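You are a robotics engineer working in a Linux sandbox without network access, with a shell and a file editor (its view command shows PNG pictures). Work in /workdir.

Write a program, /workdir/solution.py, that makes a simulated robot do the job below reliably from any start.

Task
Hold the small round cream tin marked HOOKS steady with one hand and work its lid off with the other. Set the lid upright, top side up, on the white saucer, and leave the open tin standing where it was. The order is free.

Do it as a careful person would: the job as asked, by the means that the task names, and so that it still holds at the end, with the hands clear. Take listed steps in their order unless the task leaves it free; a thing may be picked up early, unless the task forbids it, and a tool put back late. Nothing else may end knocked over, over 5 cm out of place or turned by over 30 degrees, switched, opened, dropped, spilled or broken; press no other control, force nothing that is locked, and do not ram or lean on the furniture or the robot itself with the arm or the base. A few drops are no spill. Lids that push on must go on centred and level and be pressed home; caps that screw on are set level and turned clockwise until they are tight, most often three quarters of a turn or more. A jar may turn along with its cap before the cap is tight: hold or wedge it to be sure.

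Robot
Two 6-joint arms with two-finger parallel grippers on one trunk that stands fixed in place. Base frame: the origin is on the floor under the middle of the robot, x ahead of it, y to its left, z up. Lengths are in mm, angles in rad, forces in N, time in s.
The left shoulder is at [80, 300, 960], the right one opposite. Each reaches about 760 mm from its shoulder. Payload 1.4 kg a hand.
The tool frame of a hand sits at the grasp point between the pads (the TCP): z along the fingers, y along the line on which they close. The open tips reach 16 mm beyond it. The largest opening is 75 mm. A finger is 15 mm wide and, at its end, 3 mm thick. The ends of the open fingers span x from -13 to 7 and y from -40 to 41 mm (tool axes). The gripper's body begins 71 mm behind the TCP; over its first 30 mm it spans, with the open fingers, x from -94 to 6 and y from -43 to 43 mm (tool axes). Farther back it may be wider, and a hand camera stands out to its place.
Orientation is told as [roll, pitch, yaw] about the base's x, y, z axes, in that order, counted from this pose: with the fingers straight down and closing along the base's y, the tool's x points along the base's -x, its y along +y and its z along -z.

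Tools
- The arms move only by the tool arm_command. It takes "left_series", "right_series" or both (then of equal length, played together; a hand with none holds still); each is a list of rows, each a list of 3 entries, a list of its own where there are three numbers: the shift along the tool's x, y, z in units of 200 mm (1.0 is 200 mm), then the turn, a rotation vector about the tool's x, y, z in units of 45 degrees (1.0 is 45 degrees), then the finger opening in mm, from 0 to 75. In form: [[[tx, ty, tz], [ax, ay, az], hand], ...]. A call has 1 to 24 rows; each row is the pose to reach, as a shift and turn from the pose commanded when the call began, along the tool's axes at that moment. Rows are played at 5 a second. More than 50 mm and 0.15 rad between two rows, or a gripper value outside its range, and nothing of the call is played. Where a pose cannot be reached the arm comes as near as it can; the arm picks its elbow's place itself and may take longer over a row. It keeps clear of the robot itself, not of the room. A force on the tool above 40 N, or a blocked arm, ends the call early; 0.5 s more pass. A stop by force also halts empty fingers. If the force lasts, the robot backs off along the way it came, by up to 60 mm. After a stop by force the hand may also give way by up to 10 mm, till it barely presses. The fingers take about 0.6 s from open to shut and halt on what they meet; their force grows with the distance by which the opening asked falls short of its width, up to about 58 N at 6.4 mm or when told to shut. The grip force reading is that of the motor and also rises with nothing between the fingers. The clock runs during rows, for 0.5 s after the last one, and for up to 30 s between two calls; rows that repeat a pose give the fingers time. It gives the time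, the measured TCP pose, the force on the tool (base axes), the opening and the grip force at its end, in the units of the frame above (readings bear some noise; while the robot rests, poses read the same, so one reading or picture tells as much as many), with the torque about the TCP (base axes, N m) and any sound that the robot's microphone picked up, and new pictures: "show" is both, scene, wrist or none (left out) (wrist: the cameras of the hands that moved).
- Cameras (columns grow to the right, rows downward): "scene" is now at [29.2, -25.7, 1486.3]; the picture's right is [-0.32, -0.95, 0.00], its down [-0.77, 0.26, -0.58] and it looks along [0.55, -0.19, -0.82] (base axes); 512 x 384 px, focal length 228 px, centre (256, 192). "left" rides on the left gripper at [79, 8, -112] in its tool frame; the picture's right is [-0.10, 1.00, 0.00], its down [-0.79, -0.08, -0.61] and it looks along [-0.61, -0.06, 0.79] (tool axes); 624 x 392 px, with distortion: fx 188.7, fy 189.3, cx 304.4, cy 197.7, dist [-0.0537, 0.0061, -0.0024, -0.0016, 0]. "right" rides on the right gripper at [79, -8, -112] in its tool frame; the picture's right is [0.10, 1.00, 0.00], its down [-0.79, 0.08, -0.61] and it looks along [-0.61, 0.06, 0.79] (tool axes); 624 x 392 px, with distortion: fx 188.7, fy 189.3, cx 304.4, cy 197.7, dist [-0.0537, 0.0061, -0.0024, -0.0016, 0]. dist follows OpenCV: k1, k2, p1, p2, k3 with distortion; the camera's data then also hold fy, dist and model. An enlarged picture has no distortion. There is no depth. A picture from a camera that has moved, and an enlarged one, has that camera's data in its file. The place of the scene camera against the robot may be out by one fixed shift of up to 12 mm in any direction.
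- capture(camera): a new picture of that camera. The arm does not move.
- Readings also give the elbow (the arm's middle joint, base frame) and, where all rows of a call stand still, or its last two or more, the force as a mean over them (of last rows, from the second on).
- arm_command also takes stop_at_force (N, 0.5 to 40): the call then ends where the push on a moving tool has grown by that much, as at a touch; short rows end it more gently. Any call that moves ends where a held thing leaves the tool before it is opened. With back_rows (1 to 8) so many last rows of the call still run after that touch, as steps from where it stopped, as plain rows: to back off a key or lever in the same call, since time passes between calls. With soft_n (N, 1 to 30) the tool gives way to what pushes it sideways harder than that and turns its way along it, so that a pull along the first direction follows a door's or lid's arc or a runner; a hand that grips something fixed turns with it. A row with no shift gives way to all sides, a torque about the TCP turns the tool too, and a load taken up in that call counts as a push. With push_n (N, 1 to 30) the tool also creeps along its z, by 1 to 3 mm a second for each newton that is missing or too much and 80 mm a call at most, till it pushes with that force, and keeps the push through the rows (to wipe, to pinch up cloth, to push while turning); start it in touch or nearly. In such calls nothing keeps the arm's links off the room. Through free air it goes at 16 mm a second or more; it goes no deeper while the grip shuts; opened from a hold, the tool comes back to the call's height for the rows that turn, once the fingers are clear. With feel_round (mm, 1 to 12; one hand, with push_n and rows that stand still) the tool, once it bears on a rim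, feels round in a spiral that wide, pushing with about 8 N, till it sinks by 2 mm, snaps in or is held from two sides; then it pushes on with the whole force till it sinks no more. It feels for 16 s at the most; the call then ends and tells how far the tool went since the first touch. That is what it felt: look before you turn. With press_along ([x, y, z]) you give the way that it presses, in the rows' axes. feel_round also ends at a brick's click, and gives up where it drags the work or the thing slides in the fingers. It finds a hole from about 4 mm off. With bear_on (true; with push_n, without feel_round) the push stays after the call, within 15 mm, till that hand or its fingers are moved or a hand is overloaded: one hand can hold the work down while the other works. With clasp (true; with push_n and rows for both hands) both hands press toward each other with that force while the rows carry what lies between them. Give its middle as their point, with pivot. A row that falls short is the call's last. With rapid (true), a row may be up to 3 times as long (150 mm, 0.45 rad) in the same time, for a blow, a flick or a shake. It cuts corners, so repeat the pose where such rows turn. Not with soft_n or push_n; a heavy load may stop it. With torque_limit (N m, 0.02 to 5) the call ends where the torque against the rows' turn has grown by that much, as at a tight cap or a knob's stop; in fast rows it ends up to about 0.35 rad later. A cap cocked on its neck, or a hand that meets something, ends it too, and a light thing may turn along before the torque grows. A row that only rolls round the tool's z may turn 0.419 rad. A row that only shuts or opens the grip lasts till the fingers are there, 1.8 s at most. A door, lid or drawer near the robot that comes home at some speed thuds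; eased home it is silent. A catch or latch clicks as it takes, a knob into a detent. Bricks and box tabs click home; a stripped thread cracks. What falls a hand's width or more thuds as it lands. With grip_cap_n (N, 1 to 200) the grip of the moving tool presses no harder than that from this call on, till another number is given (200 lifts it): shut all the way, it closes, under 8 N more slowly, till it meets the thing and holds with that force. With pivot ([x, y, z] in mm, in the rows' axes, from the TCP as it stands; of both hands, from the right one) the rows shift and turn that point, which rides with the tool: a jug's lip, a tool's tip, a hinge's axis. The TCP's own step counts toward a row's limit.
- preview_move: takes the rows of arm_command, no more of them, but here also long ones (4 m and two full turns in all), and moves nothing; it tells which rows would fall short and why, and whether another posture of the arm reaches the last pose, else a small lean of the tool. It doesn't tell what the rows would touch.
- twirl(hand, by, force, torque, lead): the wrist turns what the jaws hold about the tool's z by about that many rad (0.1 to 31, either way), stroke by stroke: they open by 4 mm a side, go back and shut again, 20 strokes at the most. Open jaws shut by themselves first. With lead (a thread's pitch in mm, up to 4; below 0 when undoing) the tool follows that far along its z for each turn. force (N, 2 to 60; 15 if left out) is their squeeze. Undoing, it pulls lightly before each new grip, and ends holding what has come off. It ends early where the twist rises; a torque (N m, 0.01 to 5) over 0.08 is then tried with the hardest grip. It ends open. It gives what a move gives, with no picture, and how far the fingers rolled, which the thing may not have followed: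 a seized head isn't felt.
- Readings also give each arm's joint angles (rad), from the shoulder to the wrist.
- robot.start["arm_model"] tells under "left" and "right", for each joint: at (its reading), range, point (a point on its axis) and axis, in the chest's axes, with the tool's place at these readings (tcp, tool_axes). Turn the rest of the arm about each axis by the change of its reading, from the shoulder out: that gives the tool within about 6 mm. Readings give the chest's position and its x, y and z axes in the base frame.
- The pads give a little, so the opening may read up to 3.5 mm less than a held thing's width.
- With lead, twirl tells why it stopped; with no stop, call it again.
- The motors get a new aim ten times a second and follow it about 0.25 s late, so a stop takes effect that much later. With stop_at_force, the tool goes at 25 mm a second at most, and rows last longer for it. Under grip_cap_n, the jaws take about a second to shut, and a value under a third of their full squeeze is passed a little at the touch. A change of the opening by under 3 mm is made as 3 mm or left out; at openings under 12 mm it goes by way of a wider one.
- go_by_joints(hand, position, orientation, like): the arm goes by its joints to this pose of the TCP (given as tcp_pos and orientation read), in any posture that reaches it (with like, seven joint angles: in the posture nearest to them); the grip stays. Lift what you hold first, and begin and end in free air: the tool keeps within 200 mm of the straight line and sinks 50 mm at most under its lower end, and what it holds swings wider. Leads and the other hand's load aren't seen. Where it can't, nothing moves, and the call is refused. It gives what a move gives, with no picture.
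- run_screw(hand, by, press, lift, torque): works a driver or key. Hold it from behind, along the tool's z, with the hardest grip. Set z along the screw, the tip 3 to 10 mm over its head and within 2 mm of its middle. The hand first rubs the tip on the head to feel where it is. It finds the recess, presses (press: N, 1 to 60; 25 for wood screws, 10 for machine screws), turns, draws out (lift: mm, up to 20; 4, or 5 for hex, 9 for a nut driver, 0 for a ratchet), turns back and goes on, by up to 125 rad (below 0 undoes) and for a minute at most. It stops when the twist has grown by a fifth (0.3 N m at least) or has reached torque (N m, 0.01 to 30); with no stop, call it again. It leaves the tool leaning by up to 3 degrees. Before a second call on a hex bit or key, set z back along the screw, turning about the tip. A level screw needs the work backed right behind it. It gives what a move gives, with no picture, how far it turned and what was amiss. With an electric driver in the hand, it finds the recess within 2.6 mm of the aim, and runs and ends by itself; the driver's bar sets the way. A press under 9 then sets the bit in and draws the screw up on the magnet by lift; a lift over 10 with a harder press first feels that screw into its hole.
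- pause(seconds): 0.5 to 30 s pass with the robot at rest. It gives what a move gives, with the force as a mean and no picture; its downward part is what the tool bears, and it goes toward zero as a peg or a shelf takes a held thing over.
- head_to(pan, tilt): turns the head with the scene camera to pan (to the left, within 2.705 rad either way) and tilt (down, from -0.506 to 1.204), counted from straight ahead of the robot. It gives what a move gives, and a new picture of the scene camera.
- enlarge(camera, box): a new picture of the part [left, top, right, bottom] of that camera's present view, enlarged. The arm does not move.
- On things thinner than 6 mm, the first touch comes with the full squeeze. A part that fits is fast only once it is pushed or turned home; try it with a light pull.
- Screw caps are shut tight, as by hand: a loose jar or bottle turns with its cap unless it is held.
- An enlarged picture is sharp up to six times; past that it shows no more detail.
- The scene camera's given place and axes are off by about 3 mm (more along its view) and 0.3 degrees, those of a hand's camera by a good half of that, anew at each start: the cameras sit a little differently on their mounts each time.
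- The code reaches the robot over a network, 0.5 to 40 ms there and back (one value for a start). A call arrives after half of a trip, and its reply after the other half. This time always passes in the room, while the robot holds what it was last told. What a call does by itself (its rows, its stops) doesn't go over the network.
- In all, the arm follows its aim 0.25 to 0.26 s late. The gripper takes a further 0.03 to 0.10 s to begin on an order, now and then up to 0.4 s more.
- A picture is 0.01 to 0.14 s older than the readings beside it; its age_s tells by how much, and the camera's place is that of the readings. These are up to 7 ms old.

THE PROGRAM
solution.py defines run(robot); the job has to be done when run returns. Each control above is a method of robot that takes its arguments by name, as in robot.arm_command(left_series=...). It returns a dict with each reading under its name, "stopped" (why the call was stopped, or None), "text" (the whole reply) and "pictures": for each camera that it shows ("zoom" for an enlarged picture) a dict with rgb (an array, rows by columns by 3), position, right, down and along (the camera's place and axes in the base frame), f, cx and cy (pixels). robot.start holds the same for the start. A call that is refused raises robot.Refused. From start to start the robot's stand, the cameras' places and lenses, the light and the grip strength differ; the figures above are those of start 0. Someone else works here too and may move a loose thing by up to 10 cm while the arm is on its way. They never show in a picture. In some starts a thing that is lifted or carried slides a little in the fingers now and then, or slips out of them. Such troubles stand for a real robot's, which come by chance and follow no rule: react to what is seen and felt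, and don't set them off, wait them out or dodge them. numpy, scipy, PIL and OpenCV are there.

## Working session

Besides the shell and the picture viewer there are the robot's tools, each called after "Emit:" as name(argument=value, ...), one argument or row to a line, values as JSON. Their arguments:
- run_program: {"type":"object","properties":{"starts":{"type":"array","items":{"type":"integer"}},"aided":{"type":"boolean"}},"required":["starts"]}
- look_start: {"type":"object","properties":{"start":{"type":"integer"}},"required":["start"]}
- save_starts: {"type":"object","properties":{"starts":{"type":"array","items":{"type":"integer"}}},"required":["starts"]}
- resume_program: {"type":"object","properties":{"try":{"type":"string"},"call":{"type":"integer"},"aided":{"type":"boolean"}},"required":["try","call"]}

Start 0 reads:
time: 0.0
left_tcp_pos: [394.2, 302.9, 889.0]
left_orientation: [0.005, 0.012, 0.0]
left_contact_force: [0.0, 0.2, 0.3]
left_wrist_torque: [0.02, 0.03, 0.0]
left_gripper_width: 75.0
left_grasp_force: 0.1
left_joint angles: [-0.005, 0.464, 0.0, 1.618, 1.072, 1.576, -0.003]
left_elbow: [197.9, 301.1, 1196.0]
right_tcp_pos: [396.7, -299.5, 884.1]
right_orientation: [-0.007, 0.002, 0.009]
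right_contact_force: [-0.3, 0.5, 0.5]
right_wrist_torque: [-0.04, -0.04, 0.03]
right_gripper_width: 75.0
right_grasp_force: 0.0
right_joint angles: [0.005, 0.469, 0.0, 1.628, 1.047, 1.578, -0.005]
right_elbow: [198.9, -299.0, 1195.9]
chest position: [0.0, 0.1, 959.8]
chest axes: [[1.0, 0.0, 0.0], [0.0, 1.0, 0.0], [0.0, 0.0, 1.0]]
head pan, tilt: [-0.33, 0.953]
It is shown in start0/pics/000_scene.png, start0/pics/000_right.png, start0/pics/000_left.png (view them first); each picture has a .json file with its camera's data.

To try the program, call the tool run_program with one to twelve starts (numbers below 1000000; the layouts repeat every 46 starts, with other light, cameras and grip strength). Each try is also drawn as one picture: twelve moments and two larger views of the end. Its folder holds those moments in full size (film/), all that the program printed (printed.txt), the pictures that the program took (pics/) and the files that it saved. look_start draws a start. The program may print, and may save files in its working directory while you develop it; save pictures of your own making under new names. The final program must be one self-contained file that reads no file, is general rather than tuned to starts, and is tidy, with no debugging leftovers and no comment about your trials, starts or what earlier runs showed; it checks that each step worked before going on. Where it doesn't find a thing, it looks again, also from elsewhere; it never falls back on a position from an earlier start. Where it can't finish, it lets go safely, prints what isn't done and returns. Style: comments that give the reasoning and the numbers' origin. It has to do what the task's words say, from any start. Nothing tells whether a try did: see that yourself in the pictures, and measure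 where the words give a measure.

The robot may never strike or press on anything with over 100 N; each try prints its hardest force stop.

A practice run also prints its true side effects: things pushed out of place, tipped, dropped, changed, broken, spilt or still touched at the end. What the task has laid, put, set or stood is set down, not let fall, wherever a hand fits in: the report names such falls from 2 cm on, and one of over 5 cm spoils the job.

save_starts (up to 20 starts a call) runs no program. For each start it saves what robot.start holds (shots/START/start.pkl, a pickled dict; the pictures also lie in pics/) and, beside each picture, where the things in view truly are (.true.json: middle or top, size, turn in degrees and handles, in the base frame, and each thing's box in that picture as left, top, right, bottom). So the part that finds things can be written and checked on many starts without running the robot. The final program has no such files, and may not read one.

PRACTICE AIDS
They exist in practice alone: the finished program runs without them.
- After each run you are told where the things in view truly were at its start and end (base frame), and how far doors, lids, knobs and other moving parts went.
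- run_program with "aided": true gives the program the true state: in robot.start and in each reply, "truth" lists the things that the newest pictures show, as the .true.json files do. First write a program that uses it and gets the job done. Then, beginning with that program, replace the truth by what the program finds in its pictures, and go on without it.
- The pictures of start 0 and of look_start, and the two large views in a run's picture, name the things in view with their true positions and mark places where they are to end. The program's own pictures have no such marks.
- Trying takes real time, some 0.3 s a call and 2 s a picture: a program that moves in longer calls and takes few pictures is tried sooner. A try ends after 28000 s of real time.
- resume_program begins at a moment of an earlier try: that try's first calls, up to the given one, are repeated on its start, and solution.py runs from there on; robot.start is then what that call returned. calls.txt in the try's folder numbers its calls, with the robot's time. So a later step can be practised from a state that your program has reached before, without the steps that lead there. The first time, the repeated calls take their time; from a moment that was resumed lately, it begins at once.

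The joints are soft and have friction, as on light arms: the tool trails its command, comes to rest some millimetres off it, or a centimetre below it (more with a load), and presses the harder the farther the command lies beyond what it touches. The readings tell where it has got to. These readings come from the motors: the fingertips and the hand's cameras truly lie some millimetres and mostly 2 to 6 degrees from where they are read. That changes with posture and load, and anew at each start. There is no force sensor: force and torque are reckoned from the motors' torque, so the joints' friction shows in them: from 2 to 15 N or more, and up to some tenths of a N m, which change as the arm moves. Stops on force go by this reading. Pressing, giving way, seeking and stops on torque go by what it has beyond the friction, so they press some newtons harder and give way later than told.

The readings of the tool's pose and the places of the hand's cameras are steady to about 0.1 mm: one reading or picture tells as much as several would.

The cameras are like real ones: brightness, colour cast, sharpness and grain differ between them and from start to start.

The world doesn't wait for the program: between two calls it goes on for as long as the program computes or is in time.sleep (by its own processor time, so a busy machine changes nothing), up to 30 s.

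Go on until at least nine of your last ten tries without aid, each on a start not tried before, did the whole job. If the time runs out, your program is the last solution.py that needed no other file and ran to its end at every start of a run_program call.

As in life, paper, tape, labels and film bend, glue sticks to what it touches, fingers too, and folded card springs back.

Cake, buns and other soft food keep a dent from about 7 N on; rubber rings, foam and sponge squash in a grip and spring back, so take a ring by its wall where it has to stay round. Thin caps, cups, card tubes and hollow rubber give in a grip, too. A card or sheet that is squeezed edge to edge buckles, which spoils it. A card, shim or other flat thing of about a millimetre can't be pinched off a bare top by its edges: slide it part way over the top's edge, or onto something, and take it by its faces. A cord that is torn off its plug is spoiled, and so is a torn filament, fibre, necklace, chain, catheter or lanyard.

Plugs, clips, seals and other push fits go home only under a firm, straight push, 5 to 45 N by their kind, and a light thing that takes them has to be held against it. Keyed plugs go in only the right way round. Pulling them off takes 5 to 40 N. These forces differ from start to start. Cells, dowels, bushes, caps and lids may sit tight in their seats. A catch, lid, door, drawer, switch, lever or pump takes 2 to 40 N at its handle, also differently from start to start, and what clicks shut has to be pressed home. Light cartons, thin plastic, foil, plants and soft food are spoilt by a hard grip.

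```bash
cd /workdir; ls -laR . | head -50; cat start0/pics/*.json; nproc; python3 -c "import cv2, scipy, numpy; print(cv2.__version__, scipy.__version__, numpy.__version__)"
```

```text
.:
total 16
drwxr-xr-x  4 agent agent 4096 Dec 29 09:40 .
drwxr-xr-x 22 root  root  4096 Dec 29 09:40 ..
drwxr-xr-x  2 agent agent 4096 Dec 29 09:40 pics
drwxr-xr-x  3 agent agent 4096 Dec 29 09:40 start0

./pics:
total 8
drwxr-xr-x 2 agent agent 4096 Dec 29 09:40 .
drwxr-xr-x 4 agent agent 4096 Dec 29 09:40 ..

./start0:
total 12
drwxr-xr-x 3 agent agent 4096 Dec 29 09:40 .
drwxr-xr-x 4 agent agent 4096 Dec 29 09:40 ..
drwxr-xr-x 2 agent agent 4096 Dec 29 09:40 pics

./start0/pics:
total 980
drwxr-xr-x 2 agent agent   4096 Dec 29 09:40 .
drwxr-xr-x 3 agent agent   4096 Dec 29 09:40 ..
-rw-r--r-- 1 agent agent    274 Jan  1  1970 000_left.json
-rw-r--r-- 1 agent agent 287331 Jan  1  1970 000_left.png
-rw-r--r-- 1 agent agent    277 Jan  1  1970 000_right.json
-rw-r--r-- 1 agent agent 328613 Jan  1  1970 000_right.png
-rw-r--r-- 1 agent agent    196 Jan  1  1970 000_scene.json
-rw-r--r-- 1 agent agent 359286 Jan  1  1970 000_scene.png
{"position": [317.1, 309.5, 1000.9], "right": [0.0972, 0.9953, 0.0048], "down": [0.7941, -0.0805, 0.6025], "along": [0.6, -0.0548, -0.7982], "f": 188.7, "cx": 304.4, "cy": 197.7, "fy": 189.3, "dist": [-0.0537, 0.0061, -0.0024, -0.0016, 0], "model": "radial", "age_s": 0.035}{"position": [317.4, -307.7, 996.7], "right": [-0.1067, 0.9942, -0.0063], "down": [0.7873, 0.0884, 0.6102], "along": [0.6073, 0.0602, -0.7922], "f": 188.7, "cx": 304.4, "cy": 197.7, "fy": 189.3, "dist": [-0.0537, 0.0061, -0.0024, -0.0016, 0], "model": "radial", "age_s": 0.028}{"position": [29.2, -25.7, 1486.3], "right": [-0.3232, -0.9463, 0.0], "down": [-0.7717, 0.2636, -0.5788], "along":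 [0.5478, -0.1871, -0.8154], "f": 227.6, "cx": 256.0, "cy": 192.0, "age_s": 0.045}2
4.12.0 1.16.1 2.3.5
```

View /workdir/start0/pics/000_scene.png

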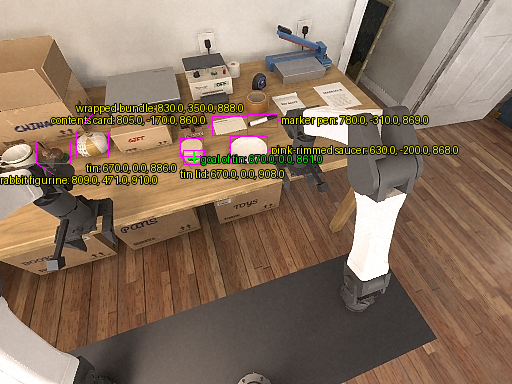

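View /workdir/start0/pics/000_right.png

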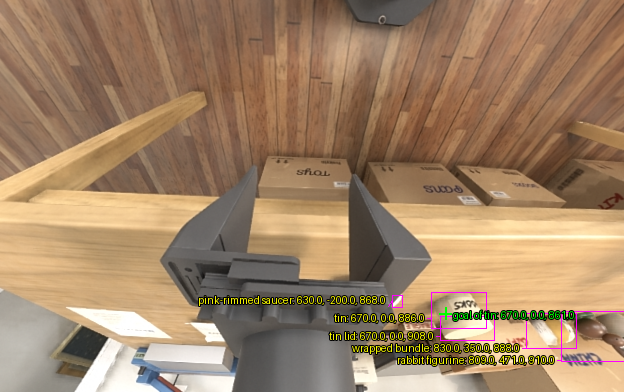

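View /workdir/start0/pics/000_left.png

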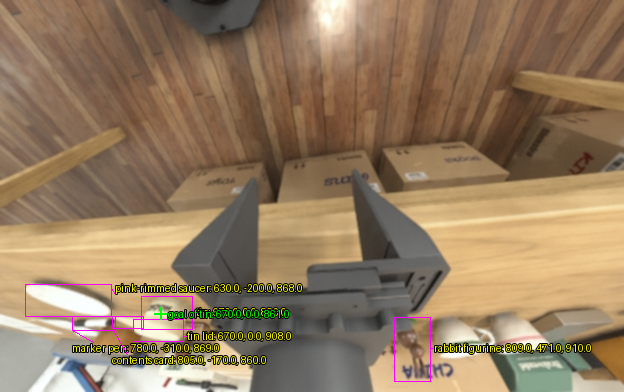

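Emit:
save_starts(
  starts=[0,1,2,3,4,5,6,7,8,9,10,11,12,13,14,15,16,17,18,19],
)

```text
shots/0: start.pkl, pics/000_scene.true.json, pics/000_right.true.json, pics/000_left.true.json
shots/1: start.pkl, pics/000_scene.true.json, pics/000_right.true.json, pics/000_left.true.json
shots/2: start.pkl, pics/000_scene.true.json, pics/000_right.true.json, pics/000_left.true.json
shots/3: start.pkl, pics/000_scene.true.json, pics/000_right.true.json, pics/000_left.true.json
shots/4: start.pkl, pics/000_scene.true.json, pics/000_right.true.json, pics/000_left.true.json
shots/5: start.pkl, pics/000_scene.true.json, pics/000_right.true.json, pics/000_left.true.json
shots/6: start.pkl, pics/000_scene.true.json, pics/000_right.true.json, pics/000_left.true.json
shots/7: start.pkl, pics/000_scene.true.json, pics/000_right.true.json, pics/000_left.true.json
shots/8: start.pkl, pics/000_scene.true.json, pics/000_right.true.json, pics/000_left.true.json
shots/9: start.pkl, pics/000_scene.true.json, pics/000_right.true.json, pics/000_left.true.json
shots/10: start.pkl, pics/000_scene.true.json, pics/000_right.true.json, pics/000_left.true.json
shots/11: start.pkl, pics/000_scene.true.json, pics/000_right.true.json, pics/000_left.true.json
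shots/12: start.pkl, pics/000_scene.true.json, pics/000_right.true.json, pics/000_left.true.json
shots/13: start.pkl, pics/000_scene.true.json, pics/000_right.true.json, pics/000_left.true.json
shots/14: start.pkl, pics/000_scene.true.json, pics/000_right.true.json, pics/000_left.true.json
shots/15: start.pkl, pics/000_scene.true.json, pics/000_right.true.json, pics/000_left.true.json
shots/16: start.pkl, pics/000_scene.true.json, pics/000_right.true.json, pics/000_left.true.json
shots/17: start.pkl, pics/000_scene.true.json, pics/000_right.true.json, pics/000_left.true.json
shots/18: start.pkl, pics/000_scene.true.json, pics/000_right.true.json, pics/000_left.true.json
shots/19: start.pkl, pics/000_scene.true.json, pics/000_right.true.json, pics/000_left.true.json
```

Emit:
look_start(
  start=1,
)

```text
time: 0.0
left_tcp_pos: [397.2, 299.5, 885.3]
left_orientation: [0.007, -0.002, -0.011]
left_contact_force: [0.0, 0.6, 0.6]
left_wrist_torque: [0.01, -0.03, -0.01]
left_gripper_width: 75.0
left_grasp_force: 0.1
left_joint angles: [0.005, 0.466, 0.0, 1.628, 1.045, 1.578, -0.003]
left_elbow: [199.0, 298.9, 1196.0]
right_tcp_pos: [398.2, -303.1, 884.6]
right_orientation: [-0.006, -0.003, 0.0]
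right_contact_force: [-0.3, -0.4, -0.2]
right_wrist_torque: [-0.01, 0.01, 0.0]
right_gripper_width: 75.0
right_grasp_force: 0.0
right_joint angles: [-0.005, 0.468, 0.0, 1.627, 1.042, 1.576, -0.005]
right_elbow: [199.1, -301.1, 1195.8]
chest position: [0.0, 0.1, 960.0]
chest axes: [[1.0, 0.0, 0.0], [0.0, 1.0, 0.0], [0.0, 0.0, 1.0]]
head pan, tilt: [0.211, 0.923]
pictures: runs/002_start1/pics/000_scene.png, runs/002_start1/pics/000_right.png, runs/002_start1/pics/000_left.png
```

Emit:
save_starts(
  starts=[20,21,22,23,24,25,26,27,28,29,30,31,32,33,34,35,36,37,38,39],
)

```text
shots/20: start.pkl, pics/000_scene.true.json, pics/000_right.true.json, pics/000_left.true.json
shots/21: start.pkl, pics/000_scene.true.json, pics/000_right.true.json, pics/000_left.true.json
shots/22: start.pkl, pics/000_scene.true.json, pics/000_right.true.json, pics/000_left.true.json
shots/23: start.pkl, pics/000_scene.true.json, pics/000_right.true.json, pics/000_left.true.json
shots/24: start.pkl, pics/000_scene.true.json, pics/000_right.true.json, pics/000_left.true.json
shots/25: start.pkl, pics/000_scene.true.json, pics/000_right.true.json, pics/000_left.true.json
shots/26: start.pkl, pics/000_scene.true.json, pics/000_right.true.json, pics/000_left.true.json
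shots/27: start.pkl, pics/000_scene.true.json, pics/000_right.true.json, pics/000_left.true.json
shots/28: start.pkl, pics/000_scene.true.json, pics/000_right.true.json, pics/000_left.true.json
shots/29: start.pkl, pics/000_scene.true.json, pics/000_right.true.json, pics/000_left.true.json
shots/30: start.pkl, pics/000_scene.true.json, pics/000_right.true.json, pics/000_left.true.json
shots/31: start.pkl, pics/000_scene.true.json, pics/000_right.true.json, pics/000_left.true.json
shots/32: start.pkl, pics/000_scene.true.json, pics/000_right.true.json, pics/000_left.true.json
shots/33: start.pkl, pics/000_scene.true.json, pics/000_right.true.json, pics/000_left.true.json
shots/34: start.pkl, pics/000_scene.true.json, pics/000_right.true.json, pics/000_left.true.json
shots/35: start.pkl, pics/000_scene.true.json, pics/000_right.true.json, pics/000_left.true.json
shots/36: start.pkl, pics/000_scene.true.json, pics/000_right.true.json, pics/000_left.true.json
shots/37: start.pkl, pics/000_scene.true.json, pics/000_right.true.json, pics/000_left.true.json
shots/38: start.pkl, pics/000_scene.true.json, pics/000_right.true.json, pics/000_left.true.json
shots/39: start.pkl, pics/000_scene.true.json, pics/000_right.true.json, pics/000_left.true.json
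```

```bash
cd /workdir; cat shots/0/pics/000_scene.true.json; echo; python3 -c "
import pickle
d=pickle.load(open('shots/0/start.pkl','rb'))
for k,v in d.items():
    if k=='pictures':
        for c,p in v.items():
            print(c,{a:(b.shape if a=='rgb' else b) for a,b in p.items()})
    else: print(k,':',v)
"
```

```text
{"time_s": 0.0, "things": [{"name": "tin", "centre": [670.0, 0.0, 886.0], "size": [71.0, 71.0, 51.0], "yaw": -90.0, "tilt": 0, "foot_top_z": [860.0, 911.0], "box": [183, 150, 204, 164]}, {"name": "pink-rimmed saucer", "centre": [630.0, -200.0, 868.0], "size": [139.0, 139.0, 16.0], "yaw": -90.0, "tilt": 0, "foot_top_z": [860.0, 875.0], "box": [230, 136, 267, 163]}, {"name": "marker pen", "centre": [780.0, -310.0, 869.0], "size": [135.0, 20.0, 18.0], "yaw": -82.0, "tilt": 0, "foot_top_z": [860.0, 878.0], "box": [247, 114, 277, 127]}, {"name": "tin lid", "centre": [670.0, 0.0, 908.0], "size": [78.0, 78.0, 13.0], "yaw": -90.0, "tilt": 0, "foot_top_z": [902.0, 915.0], "box": [180, 138, 203, 156]}, {"name": "contents card", "centre": [805.0, -170.0, 860.0], "size": [130.0, 90.0, 1.0], "yaw": -90.0, "tilt": 0, "foot_top_z": [860.0, 861.0], "box": [212, 116, 247, 135]}, {"name": "wrapped bundle", "centre": [830.0, 350.0, 888.0], "size": [100.0, 94.0, 56.0], "yaw": -80.0, "tilt": 0, "foot_top_z": [860.0, 916.0], "box": [76, 131, 108, 157]}, {"name": "rabbit figurine", "centre": [809.0, 471.0, 910.0], "size": [63.0, 60.0, 100.0], "yaw": 160.0, "tilt": 0, "foot_top_z": [860.0, 960.0], "box": [36, 141, 70, 163]}]}
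stopped : None
text : time: 0.0
left_tcp_pos: [394.2, 302.9, 889.0]
left_orientation: [0.005, 0.012, 0.0]
left_contact_force: [0.0, 0.2, 0.3]
left_wrist_torque: [0.02, 0.03, 0.0]
left_gripper_width: 75.0
left_grasp_force: 0.1
left_joint angles: [-0.005, 0.464, 0.0, 1.618, 1.072, 1.576, -0.003]
left_elbow: [197.9, 301.1, 1196.0]
right_tcp_pos: [396.7, -299.5, 884.1]
right_orientation: [-0.007, 0.002, 0.009]
right_contact_force: [-0.3, 0.5, 0.5]
right_wrist_torque: [-0.04, -0.04, 0.03]
right_gripper_width: 75.0
right_grasp_force: 0.0
right_joint angles: [0.005, 0.469, 0.0, 1.628, 1.047, 1.578, -0.005]
right_elbow: [198.9, -299.0, 1195.9]
chest position: [0.0, 0.1, 959.8]
chest axes: [[1.0, 0.0, 0.0], [0.0, 1.0, 0.0], [0.0, 0.0, 1.0]]
head pan, tilt: [-0.33, 0.953]
time : 0.0
left_tcp_pos : [394.2, 302.9, 889.0]
left_orientation : [0.005, 0.012, 0.0]
left_contact_force : [0.0, 0.2, 0.3]
left_wrist_torque : [0.02, 0.03, 0.0]
left_gripper_width : 75.0
left_grasp_force : 0.1
left_joint angles : [-0.005, 0.464, 0.0, 1.618, 1.072, 1.576, -0.003]
left_elbow : [197.9, 301.1, 1196.0]
right_tcp_pos : [396.7, -299.5, 884.1]
right_orientation : [-0.007, 0.002, 0.009]
right_contact_force : [-0.3, 0.5, 0.5]
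right_wrist_torque : [-0.04, -0.04, 0.03]
right_gripper_width : 75.0
right_grasp_force : 0.0
right_joint angles : [0.005, 0.469, 0.0, 1.628, 1.047, 1.578, -0.005]
right_elbow : [198.9, -299.0, 1195.9]
chest position : [0.0, 0.1, 959.8]
chest axes : [[1.0, 0.0, 0.0], [0.0, 1.0, 0.0], [0.0, 0.0, 1.0]]
head pan, tilt : [-0.33, 0.953]
scene {'position': array([  29.2,  -25.7, 1486.3]), 'right': array([-0.3232, -0.9463,  0.    ]), 'down': array([-0.7717,  0.2636, -0.5788]), 'along': array([ 0.5478, -0.1871, -0.8154]), 'f': 227.6, 'cx': 256.0, 'cy': 192.0, 'age_s': 0.045, 'rgb': (384, 512, 3)}
right {'position': array([ 317.4, -307.7,  996.7]), 'right': array([-0.1067,  0.9942, -0.0063]), 'down': array([0.7873, 0.0884, 0.6102]), 'along': array([ 0.6073,  0.0602, -0.7922]), 'f': 188.7, 'cx': 304.4, 'cy': 197.7, 'fy': 189.3, 'dist': array([-0.0537,  0.0061, -0.0024, -0.0016,  0.    ]), 'model': 'radial', 'age_s': 0.028, 'rgb': (392, 624, 3)}
left {'position': array([ 317.1,  309.5, 1000.9]), 'right': array([0.0972, 0.9953, 0.0048]), 'down': array([ 0.7941, -0.0805,  0.6025]), 'along': array([ 0.6   , -0.0548, -0.7982]), 'f': 188.7, 'cx': 304.4, 'cy': 197.7, 'fy': 189.3, 'dist': array([-0.0537,  0.0061, -0.0024, -0.0016,  0.    ]), 'model': 'radial', 'age_s': 0.035, 'rgb': (392, 624, 3)}
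arm_model : {'left': {'at': [-0.00471, 0.46391, 0.0, 1.6174, 1.07216, 1.57656, -0.00419], 'range': [[-2.58309, 3.01942], [-1.53589, 2.05949], [0.0, 0.0], [0.03491, 3.05433], [-1.53589, 1.53589], [0.03491, 3.10669], [-2.05949, 2.05949]], 'point': [[60.0, 300.0, -40.9], [80.0, 300.1, 0.0], [80.0, 300.1, 0.0], [198.1, 300.6, 236.1], [441.2, 301.8, 168.7], [479.8, 302.0, 94.3], [439.9, 302.0, 59.4]], 'axis': [[0.0, 0.0, -1.0], [-0.0047, 1.0, 0.0], [0.0, 0.0, 0.0], [-0.0047, 1.0, 0.0], [-0.0047, 1.0, 0.0], [0.9999, 0.0047, -0.0119], [0.0119, -0.0056, 0.9999]], 'slides': [False, False, False, False, False, False, False], 'tcp': [394.4, 302.7, -71.0], 'tool_axes': [[-0.9999, -0.0006, 0.0119], [-0.0005, 1.0, 0.0056], [-0.0119, 0.0056, -0.9999]]}, 'right': {'at': [0.00506, 0.4688, 0.0, 1.62822, 1.0465, 1.57743, -0.00454], 'range': [[-2.58309, 3.01942], [-1.53589, 2.05949], [0.0, 0.0], [0.03491, 3.05433], [-1.53589, 1.53589], [0.03491, 3.10669], [-2.05949, 2.05949]], 'point': [[60.0, -300.0, -40.9], [80.0, -299.9, 0.0], [80.0, -299.9, 0.0], [199.3, -299.3, 235.5], [441.3, -298.1, 164.4], [480.6, -297.9, 90.3], [441.1, -298.3, 55.1]], 'axis': [[0.0, 0.0, 1.0], [-0.005, 1.0, 0.0], [0.0, 0.0, 0.0], [-0.005, 1.0, 0.0], [-0.005, 1.0, 0.0], [-1.0, -0.005, 0.0018], [-0.0018, -0.0067, -1.0]], 'slides': [False, False, False, False, False, False, False], 'tcp': [396.8, -299.6, -75.8], 'tool_axes': [[-1.0, -0.0095, 0.0018], [-0.0095, 0.9999, -0.0067], [-0.0018, -0.0067, -1.0]]}}
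```

View /workdir/runs/002_start1/pics/000_scene.png

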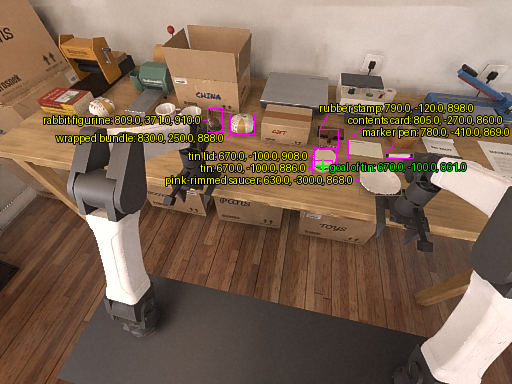

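```bash
cd /workdir; cat > tab.py <<'E'
import json,glob,pickle,sys
for s in sorted(int(p.split('/')[1]) for p in glob.glob('shots/*')):
    T={}
    for c in ['scene','left','right']:
        for t in json.load(open(f'shots/{s}/pics/000_{c}.true.json'))['things']:
            T.setdefault(t['name'],t)
    d=pickle.load(open(f'shots/{s}/start.pkl','rb'))
    def g(n):
        return (T[n]['centre'],T[n]['size'],T[n]['yaw'],T[n]['foot_top_z']) if n in T else None
    sa=[n for n in T if 'saucer' in n]
    print(s,'tin',g('tin'),'lid',g('tin lid'),[(n,g(n)) for n in sa],d['head pan, tilt'],d['chest position'])
    print('      ',[(n,T[n]['centre']) for n in T if n not in ('tin','tin lid') and n not in sa])
E
python3 tab.py
```

```text
0 tin ([670.0, 0.0, 886.0], [71.0, 71.0, 51.0], -90.0, [860.0, 911.0]) lid ([670.0, 0.0, 908.0], [78.0, 78.0, 13.0], -90.0, [902.0, 915.0]) [('pink-rimmed saucer', ([630.0, -200.0, 868.0], [139.0, 139.0, 16.0], -90.0, [860.0, 875.0]))] [-0.33, 0.953] [0.0, 0.1, 959.8]
       [('marker pen', [780.0, -310.0, 869.0]), ('contents card', [805.0, -170.0, 860.0]), ('wrapped bundle', [830.0, 350.0, 888.0]), ('rabbit figurine', [809.0, 471.0, 910.0])]
1 tin ([670.0, -100.0, 886.0], [71.0, 71.0, 51.0], -90.0, [860.0, 911.0]) lid ([670.0, -100.0, 908.0], [78.0, 78.0, 13.0], -90.0, [902.0, 915.0]) [('pink-rimmed saucer', ([630.0, -300.0, 868.0], [139.0, 139.0, 16.0], -90.0, [860.0, 875.0]))] [0.211, 0.923] [0.0, 0.1, 960.0]
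       [('marker pen', [780.0, -410.0, 869.0]), ('contents card', [805.0, -270.0, 860.0]), ('rabbit figurine', [809.0, 371.0, 910.0]), ('rubber stamp', [790.0, -120.0, 898.0]), ('wrapped bundle', [830.0, 250.0, 888.0])]
2 tin ([670.0, -50.0, 886.0], [71.0, 71.0, 51.0], -90.0, [860.0, 911.0]) lid ([670.0, -50.0, 908.0], [78.0, 78.0, 13.0], -90.0, [902.0, 915.0]) [('pink-rimmed saucer', ([630.0, -250.0, 868.0], [139.0, 139.0, 16.0], -90.0, [860.0, 875.0]))] [-0.154, 0.644] [0.1, -0.1, 959.9]
       [('marker pen', [780.0, -360.0, 869.0]), ('contents card', [805.0, -220.0, 860.0]), ('rabbit figurine', [809.0, 421.0, 910.0]), ('wrapped bundle', [830.0, 300.0, 888.0])]
3 tin ([670.0, 0.0, 886.0], [71.0, 71.0, 51.0], -90.0, [860.0, 911.0]) lid ([670.0, 0.0, 908.0], [78.0, 78.0, 13.0], -90.0, [902.0, 915.0]) [('pink-rimmed saucer', ([630.0, -200.0, 868.0], [139.0, 139.0, 16.0], -90.0, [860.0, 875.0]))] [0.363, 1.011] [-0.0, 0.0, 960.0]
       [('marker pen', [780.0, -310.0, 869.0]), ('contents card', [805.0, -170.0, 860.0]), ('wrapped bundle', [830.0, 350.0, 888.0]), ('rabbit figurine', [809.0, 471.0, 910.0])]
4 tin ([670.0, -100.0, 886.0], [71.0, 71.0, 51.0], -90.0, [860.0, 911.0]) lid ([670.0, -100.0, 908.0], [78.0, 78.0, 13.0], -90.0, [902.0, 915.0]) [('pink-rimmed saucer', ([630.0, -300.0, 868.0], [139.0, 139.0, 16.0], -90.0, [860.0, 875.0]))] [-0.204, 0.887] [0.2, -0.1, 960.0]
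       [('marker pen', [780.0, -410.0, 869.0]), ('contents card', [805.0, -270.0, 860.0]), ('rabbit figurine', [809.0, 371.0, 910.0]), ('rubber stamp', [790.0, -120.0, 898.0]), ('wrapped bundle', [830.0, 250.0, 888.0])]
5 tin ([670.0, -50.0, 886.0], [71.0, 71.0, 51.0], -90.0, [860.0, 911.0]) lid ([670.0, -50.0, 908.0], [78.0, 78.0, 13.0], -90.0, [902.0, 915.0]) [('pink-rimmed saucer', ([630.0, -250.0, 868.0], [139.0, 139.0, 16.0], -90.0, [860.0, 875.0]))] [-0.236, 0.607] [0.1, 0.1, 959.9]
       [('marker pen', [780.0, -360.0, 869.0]), ('contents card', [805.0, -220.0, 860.0]), ('rabbit figurine', [809.0, 421.0, 910.0]), ('wrapped bundle', [830.0, 300.0, 888.0])]
6 tin ([670.0, 0.0, 886.0], [71.0, 71.0, 51.0], -90.0, [860.0, 911.0]) lid ([670.0, 0.0, 908.0], [78.0, 78.0, 13.0], -90.0, [902.0, 915.0]) [('pink-rimmed saucer', ([630.0, -200.0, 868.0], [139.0, 139.0, 16.0], -90.0, [860.0, 875.0]))] [-0.11, 0.906] [-0.2, -0.1, 960.0]
       [('marker pen', [780.0, -310.0, 869.0]), ('contents card', [805.0, -170.0, 860.0]), ('wrapped bundle', [830.0, 350.0, 888.0]), ('rabbit figurine', [809.0, 471.0, 910.0])]
7 tin ([670.0, -100.0, 886.0], [71.0, 71.0, 51.0], -90.0, [860.0, 911.0]) lid ([670.0, -100.0, 908.0], [78.0, 78.0, 13.0], -90.0, [902.0, 915.0]) [('pink-rimmed saucer', ([630.0, -300.0, 868.0], [139.0, 139.0, 16.0], -90.0, [860.0, 875.0]))] [-0.37, 0.843] [0.1, -0.1, 960.1]
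       [('marker pen', [780.0, -410.0, 869.0]), ('contents card', [805.0, -270.0, 860.0]), ('rabbit figurine', [809.0, 371.0, 910.0]), ('rubber stamp', [790.0, -120.0, 898.0]), ('wrapped bundle', [830.0, 250.0, 888.0])]
8 tin ([670.0, -50.0, 886.0], [71.0, 71.0, 51.0], -90.0, [860.0, 911.0]) lid ([670.0, -50.0, 908.0], [78.0, 78.0, 13.0], -90.0, [902.0, 915.0]) [('pink-rimmed saucer', ([630.0, -250.0, 868.0], [139.0, 139.0, 16.0], -90.0, [860.0, 875.0]))] [0.188, 0.553] [0.1, -0.0, 960.0]
       [('marker pen', [780.0, -360.0, 869.0]), ('contents card', [805.0, -220.0, 860.0]), ('rabbit figurine', [809.0, 421.0, 910.0]), ('wrapped bundle', [830.0, 300.0, 888.0])]
9 tin ([670.0, 0.0, 886.0], [71.0, 71.0, 51.0], -90.0, [860.0, 911.0]) lid ([670.0, 0.0, 908.0], [78.0, 78.0, 13.0], -90.0, [902.0, 915.0]) [('pink-rimmed saucer', ([630.0, -200.0, 868.0], [139.0, 139.0, 16.0], -90.0, [860.0, 875.0]))] [-0.007, 0.778] [0.1, -0.0, 960.0]
       [('marker pen', [780.0, -310.0, 869.0]), ('contents card', [805.0, -170.0, 860.0]), ('wrapped bundle', [830.0, 350.0, 888.0]), ('rabbit figurine', [809.0, 471.0, 910.0])]
10 tin ([670.0, -100.0, 886.0], [71.0, 71.0, 51.0], -90.0, [860.0, 911.0]) lid ([670.0, -100.0, 908.0], [78.0, 78.0, 13.0], -90.0, [902.0, 915.0]) [('pink-rimmed saucer', ([630.0, -300.0, 868.0], [139.0, 139.0, 16.0], -90.0, [860.0, 875.0]))] [0.042, 0.792] [0.0, -0.1, 959.9]
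       [('marker pen', [780.0, -410.0, 869.0]), ('contents card', [805.0, -270.0, 860.0]), ('rabbit figurine', [809.0, 371.0, 910.0]), ('rubber stamp', [790.0, -120.0, 898.0]), ('wrapped bundle', [830.0, 250.0, 888.0])]
11 tin ([670.0, -50.0, 886.0], [71.0, 71.0, 51.0], -90.0, [860.0, 911.0]) lid ([670.0, -50.0, 908.0], [78.0, 78.0, 13.0], -90.0, [902.0, 915.0]) [('pink-rimmed saucer', ([630.0, -250.0, 868.0], [139.0, 139.0, 16.0], -90.0, [860.0, 875.0]))] [-0.199, 0.955] [0.0, 0.0, 960.2]
       [('marker pen', [780.0, -360.0, 869.0]), ('contents card', [805.0, -220.0, 860.0]), ('rabbit figurine', [809.0, 421.0, 910.0]), ('wrapped bundle', [830.0, 300.0, 888.0])]
12 tin ([670.0, 0.0, 886.0], [71.0, 71.0, 51.0], -90.0, [860.0, 911.0]) lid ([670.0, 0.0, 908.0], [78.0, 78.0, 13.0], -90.0, [902.0, 915.0]) [('pink-rimmed saucer', ([630.0, -200.0, 868.0], [139.0, 139.0, 16.0], -90.0, [860.0, 875.0]))] [0.014, 0.899] [0.1, -0.1, 959.8]
       [('marker pen', [780.0, -310.0, 869.0]), ('contents card', [805.0, -170.0, 860.0]), ('wrapped bundle', [830.0, 350.0, 888.0]), ('rabbit figurine', [809.0, 471.0, 910.0])]
13 tin ([670.0, -100.0, 886.0], [71.0, 71.0, 51.0], -90.0, [860.0, 911.0]) lid ([670.0, -100.0, 908.0], [78.0, 78.0, 13.0], -90.0, [902.0, 915.0]) [('pink-rimmed saucer', ([630.0, -300.0, 868.0], [139.0, 139.0, 16.0], -90.0, [860.0, 875.0]))] [-0.145, 0.73] [0.1, -0.0, 960.0]
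       [('marker pen', [780.0, -410.0, 869.0]), ('contents card', [805.0, -270.0, 860.0]), ('rabbit figurine', [809.0, 371.0, 910.0]), ('rubber stamp', [790.0, -120.0, 898.0]), ('wrapped bundle', [830.0, 250.0, 888.0])]
14 tin ([670.0, -50.0, 886.0], [71.0, 71.0, 51.0], -90.0, [860.0, 911.0]) lid ([670.0, -50.0, 908.0], [78.0, 78.0, 13.0], -90.0, [902.0, 915.0]) [('pink-rimmed saucer', ([630.0, -250.0, 868.0], [139.0, 139.0, 16.0], -90.0, [860.0, 875.0]))] [0.185, 0.834] [0.1, 0.1, 960.1]
       [('marker pen', [780.0, -360.0, 869.0]), ('contents card', [805.0, -220.0, 860.0]), ('rabbit figurine', [809.0, 421.0, 910.0]), ('wrapped bundle', [830.0, 300.0, 888.0])]
15 tin ([670.0, 0.0, 886.0], [71.0, 71.0, 51.0], -90.0, [860.0, 911.0]) lid ([670.0, 0.0, 908.0], [78.0, 78.0, 13.0], -90.0, [902.0, 915.0]) [('pink-rimmed saucer', ([630.0, -200.0, 868.0], [139.0, 139.0, 16.0], -90.0, [860.0, 875.0]))] [0.045, 0.806] [0.0, -0.0, 959.7]
       [('marker pen', [780.0, -310.0, 869.0]), ('contents card', [805.0, -170.0, 860.0]), ('wrapped bundle', [830.0, 350.0, 888.0]), ('rabbit figurine', [809.0, 471.0, 910.0])]
16 tin ([670.0, -100.0, 886.0], [71.0, 71.0, 51.0], -90.0, [860.0, 911.0]) lid ([670.0, -100.0, 908.0], [78.0, 78.0, 13.0], -90.0, [902.0, 915.0]) [('pink-rimmed saucer', ([630.0, -300.0, 868.0], [139.0, 139.0, 16.0], -90.0, [860.0, 875.0]))] [0.22, 0.71] [-0.1, -0.1, 959.9]
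       [('marker pen', [780.0, -410.0, 869.0]), ('contents card', [805.0, -270.0, 860.0]), ('rabbit figurine', [809.0, 371.0, 910.0]), ('rubber stamp', [790.0, -120.0, 898.0]), ('wrapped bundle', [830.0, 250.0, 888.0])]
17 tin ([670.0, -50.0, 886.0], [71.0, 71.0, 51.0], -90.0, [860.0, 911.0]) lid ([670.0, -50.0, 908.0], [78.0, 78.0, 13.0], -90.0, [902.0, 915.0]) [('pink-rimmed saucer', ([630.0, -250.0, 868.0], [139.0, 139.0, 16.0], -90.0, [860.0, 875.0]))] [0.052, 0.696] [-0.2, 0.1, 960.0]
       [('marker pen', [780.0, -360.0, 869.0]), ('contents card', [805.0, -220.0, 860.0]), ('rabbit figurine', [809.0, 421.0, 910.0]), ('wrapped bundle', [830.0, 300.0, 888.0])]
18 tin ([670.0, 0.0, 886.0], [71.0, 71.0, 51.0], -90.0, [860.0, 911.0]) lid ([670.0, 0.0, 908.0], [78.0, 78.0, 13.0], -90.0, [902.0, 915.0]) [('pink-rimmed saucer', ([630.0, -200.0, 868.0], [139.0, 139.0, 16.0], -90.0, [860.0, 875.0]))] [-0.321, 0.93] [0.1, -0.0, 959.9]
       [('marker pen', [780.0, -310.0, 869.0]), ('contents card', [805.0, -170.0, 860.0]), ('wrapped bundle', [830.0, 350.0, 888.0]), ('rabbit figurine', [809.0, 471.0, 910.0])]
19 tin ([670.0, -100.0, 886.0], [71.0, 71.0, 51.0], -90.0, [860.0, 911.0]) lid ([670.0, -100.0, 908.0], [78.0, 78.0, 13.0], -90.0, [902.0, 915.0]) [('pink-rimmed saucer', ([630.0, -300.0, 868.0], [139.0, 139.0, 16.0], -90.0, [860.0, 875.0]))] [-0.03, 0.583] [-0.0, -0.0, 960.0]
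       [('marker pen', [780.0, -410.0, 869.0]), ('contents card', [805.0, -270.0, 860.0]), ('rabbit figurine', [809.0, 371.0, 910.0]), ('rubber stamp', [790.0, -120.0, 898.0]), ('wrapped bundle', [830.0, 250.0, 888.0])]
20 tin ([670.0, -50.0, 886.0], [71.0, 71.0, 51.0], -90.0, [860.0, 911.0]) lid ([670.0, -50.0, 908.0], [78.0, 78.0, 13.0], -90.0, [902.0, 915.0]) [('pink-rimmed saucer', ([630.0, -250.0, 868.0], [139.0, 139.0, 16.0], -90.0, [860.0, 875.0]))] [-0.379, 0.798] [0.1, 0.0, 960.1]
       [('marker pen', [780.0, -360.0, 869.0]), ('contents card', [805.0, -220.0, 860.0]), ('rabbit figurine', [809.0, 421.0, 910.0]), ('wrapped bundle', [830.0, 300.0, 888.0])]
21 tin ([670.0, 0.0, 886.0], [71.0, 71.0, 51.0], -90.0, [860.0, 911.0]) lid ([670.0, 0.0, 908.0], [78.0, 78.0, 13.0], -90.0, [902.0, 915.0]) [('pink-rimmed saucer', ([630.0, -200.0, 868.0], [139.0, 139.0, 16.0], -90.0, [860.0, 875.0]))] [-0.365, 0.737] [-0.1, -0.1, 960.0]
       [('marker pen', [780.0, -310.0, 869.0]), ('contents card', [805.0, -170.0, 860.0]), ('wrapped bundle', [830.0, 350.0, 888.0]), ('rabbit figurine', [809.0, 471.0, 910.0])]
22 tin ([670.0, -100.0, 886.0], [71.0, 71.0, 51.0], -90.0, [860.0, 911.0]) lid ([670.0, -100.0, 908.0], [78.0, 78.0, 13.0], -90.0, [902.0, 915.0]) [('pink-rimmed saucer', ([630.0, -300.0, 868.0], [139.0, 139.0, 16.0], -90.0, [860.0, 875.0]))] [-0.086, 0.77] [0.1, 0.1, 960.1]
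       [('marker pen', [780.0, -410.0, 869.0]), ('contents card', [805.0, -270.0, 860.0]), ('rabbit figurine', [809.0, 371.0, 910.0]), ('rubber stamp', [790.0, -120.0, 898.0]), ('wrapped bundle', [830.0, 250.0, 888.0])]
23 tin ([670.0, -50.0, 886.0], [71.0, 71.0, 51.0], -90.0, [860.0, 911.0]) lid ([670.0, -50.0, 908.0], [78.0, 78.0, 13.0], -90.0, [902.0, 915.0]) [('pink-rimmed saucer', ([630.0, -250.0, 868.0], [139.0, 139.0, 16.0], -90.0, [860.0, 875.0]))] [-0.318, 0.841] [-0.1, -0.1, 959.9]
       [('marker pen', [780.0, -360.0, 869.0]), ('contents card', [805.0, -220.0, 860.0]), ('rabbit figurine', [809.0, 421.0, 910.0]), ('wrapped bundle', [830.0, 300.0, 888.0])]
24 tin ([670.0, 0.0, 886.0], [71.0, 71.0, 51.0], -90.0, [860.0, 911.0]) lid ([670.0, 0.0, 908.0], [78.0, 78.0, 13.0], -90.0, [902.0, 915.0]) [('pink-rimmed saucer', ([630.0, -200.0, 868.0], [139.0, 139.0, 16.0], -90.0, [860.0, 875.0]))] [0.213, 0.618] [-0.1, 0.1, 960.0]
       [('marker pen', [780.0, -310.0, 869.0]), ('contents card', [805.0, -170.0, 860.0]), ('wrapped bundle', [830.0, 350.0, 888.0]), ('rabbit figurine', [809.0, 471.0, 910.0])]
25 tin ([670.0, -100.0, 886.0], [71.0, 71.0, 51.0], -90.0, [860.0, 911.0]) lid ([670.0, -100.0, 908.0], [78.0, 78.0, 13.0], -90.0, [902.0, 915.0]) [('pink-rimmed saucer', ([630.0, -300.0, 868.0], [139.0, 139.0, 16.0], -90.0, [860.0, 875.0]))] [-0.276, 1.009] [0.1, 0.2, 959.9]
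       [('marker pen', [780.0, -410.0, 869.0]), ('contents card', [805.0, -270.0, 860.0]), ('rabbit figurine', [809.0, 371.0, 910.0]), ('rubber stamp', [790.0, -120.0, 898.0]), ('wrapped bundle', [830.0, 250.0, 888.0])]
26 tin ([670.0, -50.0, 886.0], [71.0, 71.0, 51.0], -90.0, [860.0, 911.0]) lid ([670.0, -50.0, 908.0], [78.0, 78.0, 13.0], -90.0, [902.0, 915.0]) [('pink-rimmed saucer', ([630.0, -250.0, 868.0], [139.0, 139.0, 16.0], -90.0, [860.0, 875.0]))] [0.293, 0.902] [0.0, 0.1, 959.9]
       [('marker pen', [780.0, -360.0, 869.0]), ('contents card', [805.0, -220.0, 860.0]), ('rabbit figurine', [809.0, 421.0, 910.0]), ('wrapped bundle', [830.0, 300.0, 888.0])]
27 tin ([670.0, -100.0, 886.0], [71.0, 71.0, 51.0], -90.0, [860.0, 911.0]) lid ([670.0, -100.0, 908.0], [78.0, 78.0, 13.0], -90.0, [902.0, 915.0]) [('pink-rimmed saucer', ([630.0, -300.0, 868.0], [139.0, 139.0, 16.0], -90.0, [860.0, 875.0]))] [0.213, 0.686] [0.0, -0.1, 959.9]
       [('marker pen', [780.0, -410.0, 869.0]), ('contents card', [805.0, -270.0, 860.0]), ('rabbit figurine', [809.0, 371.0, 910.0]), ('rubber stamp', [790.0, -120.0, 898.0]), ('wrapped bundle', [830.0, 250.0, 888.0])]
28 tin ([670.0, -50.0, 886.0], [71.0, 71.0, 51.0], -90.0, [860.0, 911.0]) lid ([670.0, -50.0, 908.0], [78.0, 78.0, 13.0], -90.0, [902.0, 915.0]) [('pink-rimmed saucer', ([630.0, -250.0, 868.0], [139.0, 139.0, 16.0], -90.0, [860.0, 875.0]))] [-0.195, 0.951] [-0.1, 0.1, 960.0]
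       [('marker pen', [780.0, -360.0, 869.0]), ('contents card', [805.0, -220.0, 860.0]), ('rabbit figurine', [809.0, 421.0, 910.0]), ('wrapped bundle', [830.0, 300.0, 888.0])]
29 tin ([670.0, -100.0, 886.0], [71.0, 71.0, 51.0], -90.0, [860.0, 911.0]) lid ([670.0, -100.0, 908.0], [78.0, 78.0, 13.0], -90.0, [902.0, 915.0]) [('pink-rimmed saucer', ([630.0, -300.0, 868.0], [139.0, 139.0, 16.0], -90.0, [860.0, 875.0]))] [-0.316, 0.941] [0.2, 0.0, 959.8]
       [('marker pen', [780.0, -410.0, 869.0]), ('contents card', [805.0, -270.0, 860.0]), ('rabbit figurine', [809.0, 371.0, 910.0]), ('rubber stamp', [790.0, -120.0, 898.0]), ('wrapped bundle', [830.0, 250.0, 888.0]), ('teacup', [811.0, 481.0, 891.0])]
30 tin ([670.0, -50.0, 886.0], [71.0, 71.0, 51.0], -90.0, [860.0, 911.0]) lid ([670.0, -50.0, 908.0], [78.0, 78.0, 13.0], -90.0, [902.0, 915.0]) [('pink-rimmed saucer', ([630.0, -250.0, 868.0], [139.0, 139.0, 16.0], -90.0, [860.0, 875.0]))] [-0.028, 0.716] [0.1, -0.1, 959.8]
       [('marker pen', [780.0, -360.0, 869.0]), ('contents card', [805.0, -220.0, 860.0]), ('rabbit figurine', [809.0, 421.0, 910.0]), ('wrapped bundle', [830.0, 300.0, 888.0])]
31 tin ([670.0, -100.0, 886.0], [71.0, 71.0, 51.0], -90.0, [860.0, 911.0]) lid ([670.0, -100.0, 908.0], [78.0, 78.0, 13.0], -90.0, [902.0, 915.0]) [('pink-rimmed saucer', ([630.0, -300.0, 868.0], [139.0, 139.0, 16.0], -90.0, [860.0, 875.0]))] [-0.197, 0.929] [0.1, 0.0, 960.1]
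       [('marker pen', [780.0, -410.0, 869.0]), ('contents card', [805.0, -270.0, 860.0]), ('rabbit figurine', [809.0, 371.0, 910.0]), ('rubber stamp', [790.0, -120.0, 898.0]), ('wrapped bundle', [830.0, 250.0, 888.0]), ('teacup', [811.0, 481.0, 891.0])]
32 tin ([670.0, -50.0, 886.0], [71.0, 71.0, 51.0], -90.0, [860.0, 911.0]) lid ([670.0, -50.0, 908.0], [78.0, 78.0, 13.0], -90.0, [902.0, 915.0]) [('pink-rimmed saucer', ([630.0, -250.0, 868.0], [139.0, 139.0, 16.0], -90.0, [860.0, 875.0]))] [-0.288, 0.89] [0.1, 0.1, 960.1]
       [('marker pen', [780.0, -360.0, 869.0]), ('contents card', [805.0, -220.0, 860.0]), ('rabbit figurine', [809.0, 421.0, 910.0]), ('wrapped bundle', [830.0, 300.0, 888.0])]
33 tin ([670.0, -100.0, 886.0], [71.0, 71.0, 51.0], -90.0, [860.0, 911.0]) lid ([670.0, -100.0, 908.0], [78.0, 78.0, 13.0], -90.0, [902.0, 915.0]) [('pink-rimmed saucer', ([630.0, -300.0, 868.0], [139.0, 139.0, 16.0], -90.0, [860.0, 875.0]))] [-0.232, 0.689] [0.1, 0.1, 959.9]
       [('marker pen', [780.0, -410.0, 869.0]), ('contents card', [805.0, -270.0, 860.0]), ('rabbit figurine', [809.0, 371.0, 910.0]), ('rubber stamp', [790.0, -120.0, 898.0]), ('wrapped bundle', [830.0, 250.0, 888.0])]
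34 tin ([670.0, -50.0, 886.0], [71.0, 71.0, 51.0], -90.0, [860.0, 911.0]) lid ([670.0, -50.0, 908.0], [78.0, 78.0, 13.0], -90.0, [902.0, 915.0]) [('pink-rimmed saucer', ([630.0, -250.0, 868.0], [139.0, 139.0, 16.0], -90.0, [860.0, 875.0]))] [0.133, 0.78] [0.1, -0.0, 960.0]
       [('marker pen', [780.0, -360.0, 869.0]), ('contents card', [805.0, -220.0, 860.0]), ('rabbit figurine', [809.0, 421.0, 910.0]), ('wrapped bundle', [830.0, 300.0, 888.0])]
35 tin ([670.0, -100.0, 886.0], [71.0, 71.0, 51.0], -90.0, [860.0, 911.0]) lid ([670.0, -100.0, 908.0], [78.0, 78.0, 13.0], -90.0, [902.0, 915.0]) [('pink-rimmed saucer', ([630.0, -300.0, 868.0], [139.0, 139.0, 16.0], -90.0, [860.0, 875.0]))] [-0.339, 0.976] [-0.0, 0.1, 959.8]
       [('marker pen', [780.0, -410.0, 869.0]), ('contents card', [805.0, -270.0, 860.0]), ('rabbit figurine', [809.0, 371.0, 910.0]), ('rubber stamp', [790.0, -120.0, 898.0]), ('wrapped bundle', [830.0, 250.0, 888.0])]
36 tin ([670.0, -50.0, 886.0], [71.0, 71.0, 51.0], -90.0, [860.0, 911.0]) lid ([670.0, -50.0, 908.0], [78.0, 78.0, 13.0], -90.0, [902.0, 915.0]) [('pink-rimmed saucer', ([630.0, -250.0, 868.0], [139.0, 139.0, 16.0], -90.0, [860.0, 875.0]))] [0.024, 0.682] [0.0, 0.0, 959.9]
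       [('marker pen', [780.0, -360.0, 869.0]), ('contents card', [805.0, -220.0, 860.0]), ('rabbit figurine', [809.0, 421.0, 910.0]), ('wrapped bundle', [830.0, 300.0, 888.0])]
37 tin ([670.0, -50.0, 886.0], [71.0, 71.0, 51.0], -90.0, [860.0, 911.0]) lid ([670.0, -50.0, 908.0], [78.0, 78.0, 13.0], -90.0, [902.0, 915.0]) [('pink-rimmed saucer', ([630.0, -250.0, 868.0], [139.0, 139.0, 16.0], -90.0, [860.0, 875.0]))] [-0.302, 0.688] [0.0, 0.2, 959.8]
       [('marker pen', [780.0, -360.0, 869.0]), ('contents card', [805.0, -220.0, 860.0]), ('rabbit figurine', [809.0, 421.0, 910.0]), ('wrapped bundle', [830.0, 300.0, 888.0])]
38 tin ([670.0, -50.0, 886.0], [71.0, 71.0, 51.0], -90.0, [860.0, 911.0]) lid ([670.0, -50.0, 908.0], [78.0, 78.0, 13.0], -90.0, [902.0, 915.0]) [('pink-rimmed saucer', ([630.0, -250.0, 868.0], [139.0, 139.0, 16.0], -90.0, [860.0, 875.0]))] [-0.471, 0.819] [0.2, -0.0, 960.0]
       [('marker pen', [780.0, -360.0, 869.0]), ('contents card', [805.0, -220.0, 860.0]), ('rabbit figurine', [809.0, 421.0, 910.0]), ('wrapped bundle', [830.0, 300.0, 888.0])]
39 tin ([670.0, -50.0, 886.0], [71.0, 71.0, 51.0], -90.0, [860.0, 911.0]) lid ([670.0, -50.0, 908.0], [78.0, 78.0, 13.0], -90.0, [902.0, 915.0]) [('pink-rimmed saucer', ([630.0, -250.0, 868.0], [139.0, 139.0, 16.0], -90.0, [860.0, 875.0]))] [0.129, 0.724] [-0.1, 0.0, 959.9]
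       [('marker pen', [780.0, -360.0, 869.0]), ('contents card', [805.0, -220.0, 860.0]), ('rabbit figurine', [809.0, 421.0, 910.0]), ('wrapped bundle', [830.0, 300.0, 888.0])]
```

```bash
cd /workdir; cat > mont.py <<'E'
import pickle,sys,numpy as np,cv2
ss=list(map(int,sys.argv[2:]))
ims=[]
for s in ss:
    d=pickle.load(open(f'shots/{s}/start.pkl','rb'))
    im=d['pictures']['scene']['rgb'].copy()
    cv2.putText(im,str(s),(5,375),0,0.8,(255,255,0),2)
    ims.append(im)
while len(ims)%3: ims.append(ims[0]*0)
M=np.vstack([np.hstack(ims[i:i+3]) for i in range(0,len(ims),3)])
cv2.imwrite(sys.argv[1],M[...,::-1])
E
python3 mont.py pics/m1.png 0 1 2 3 4 5 6 7 8;python3 mont.py pics/m2.png 9 10 11 12 13 14 15 16 17
```

```text
(no output)
```

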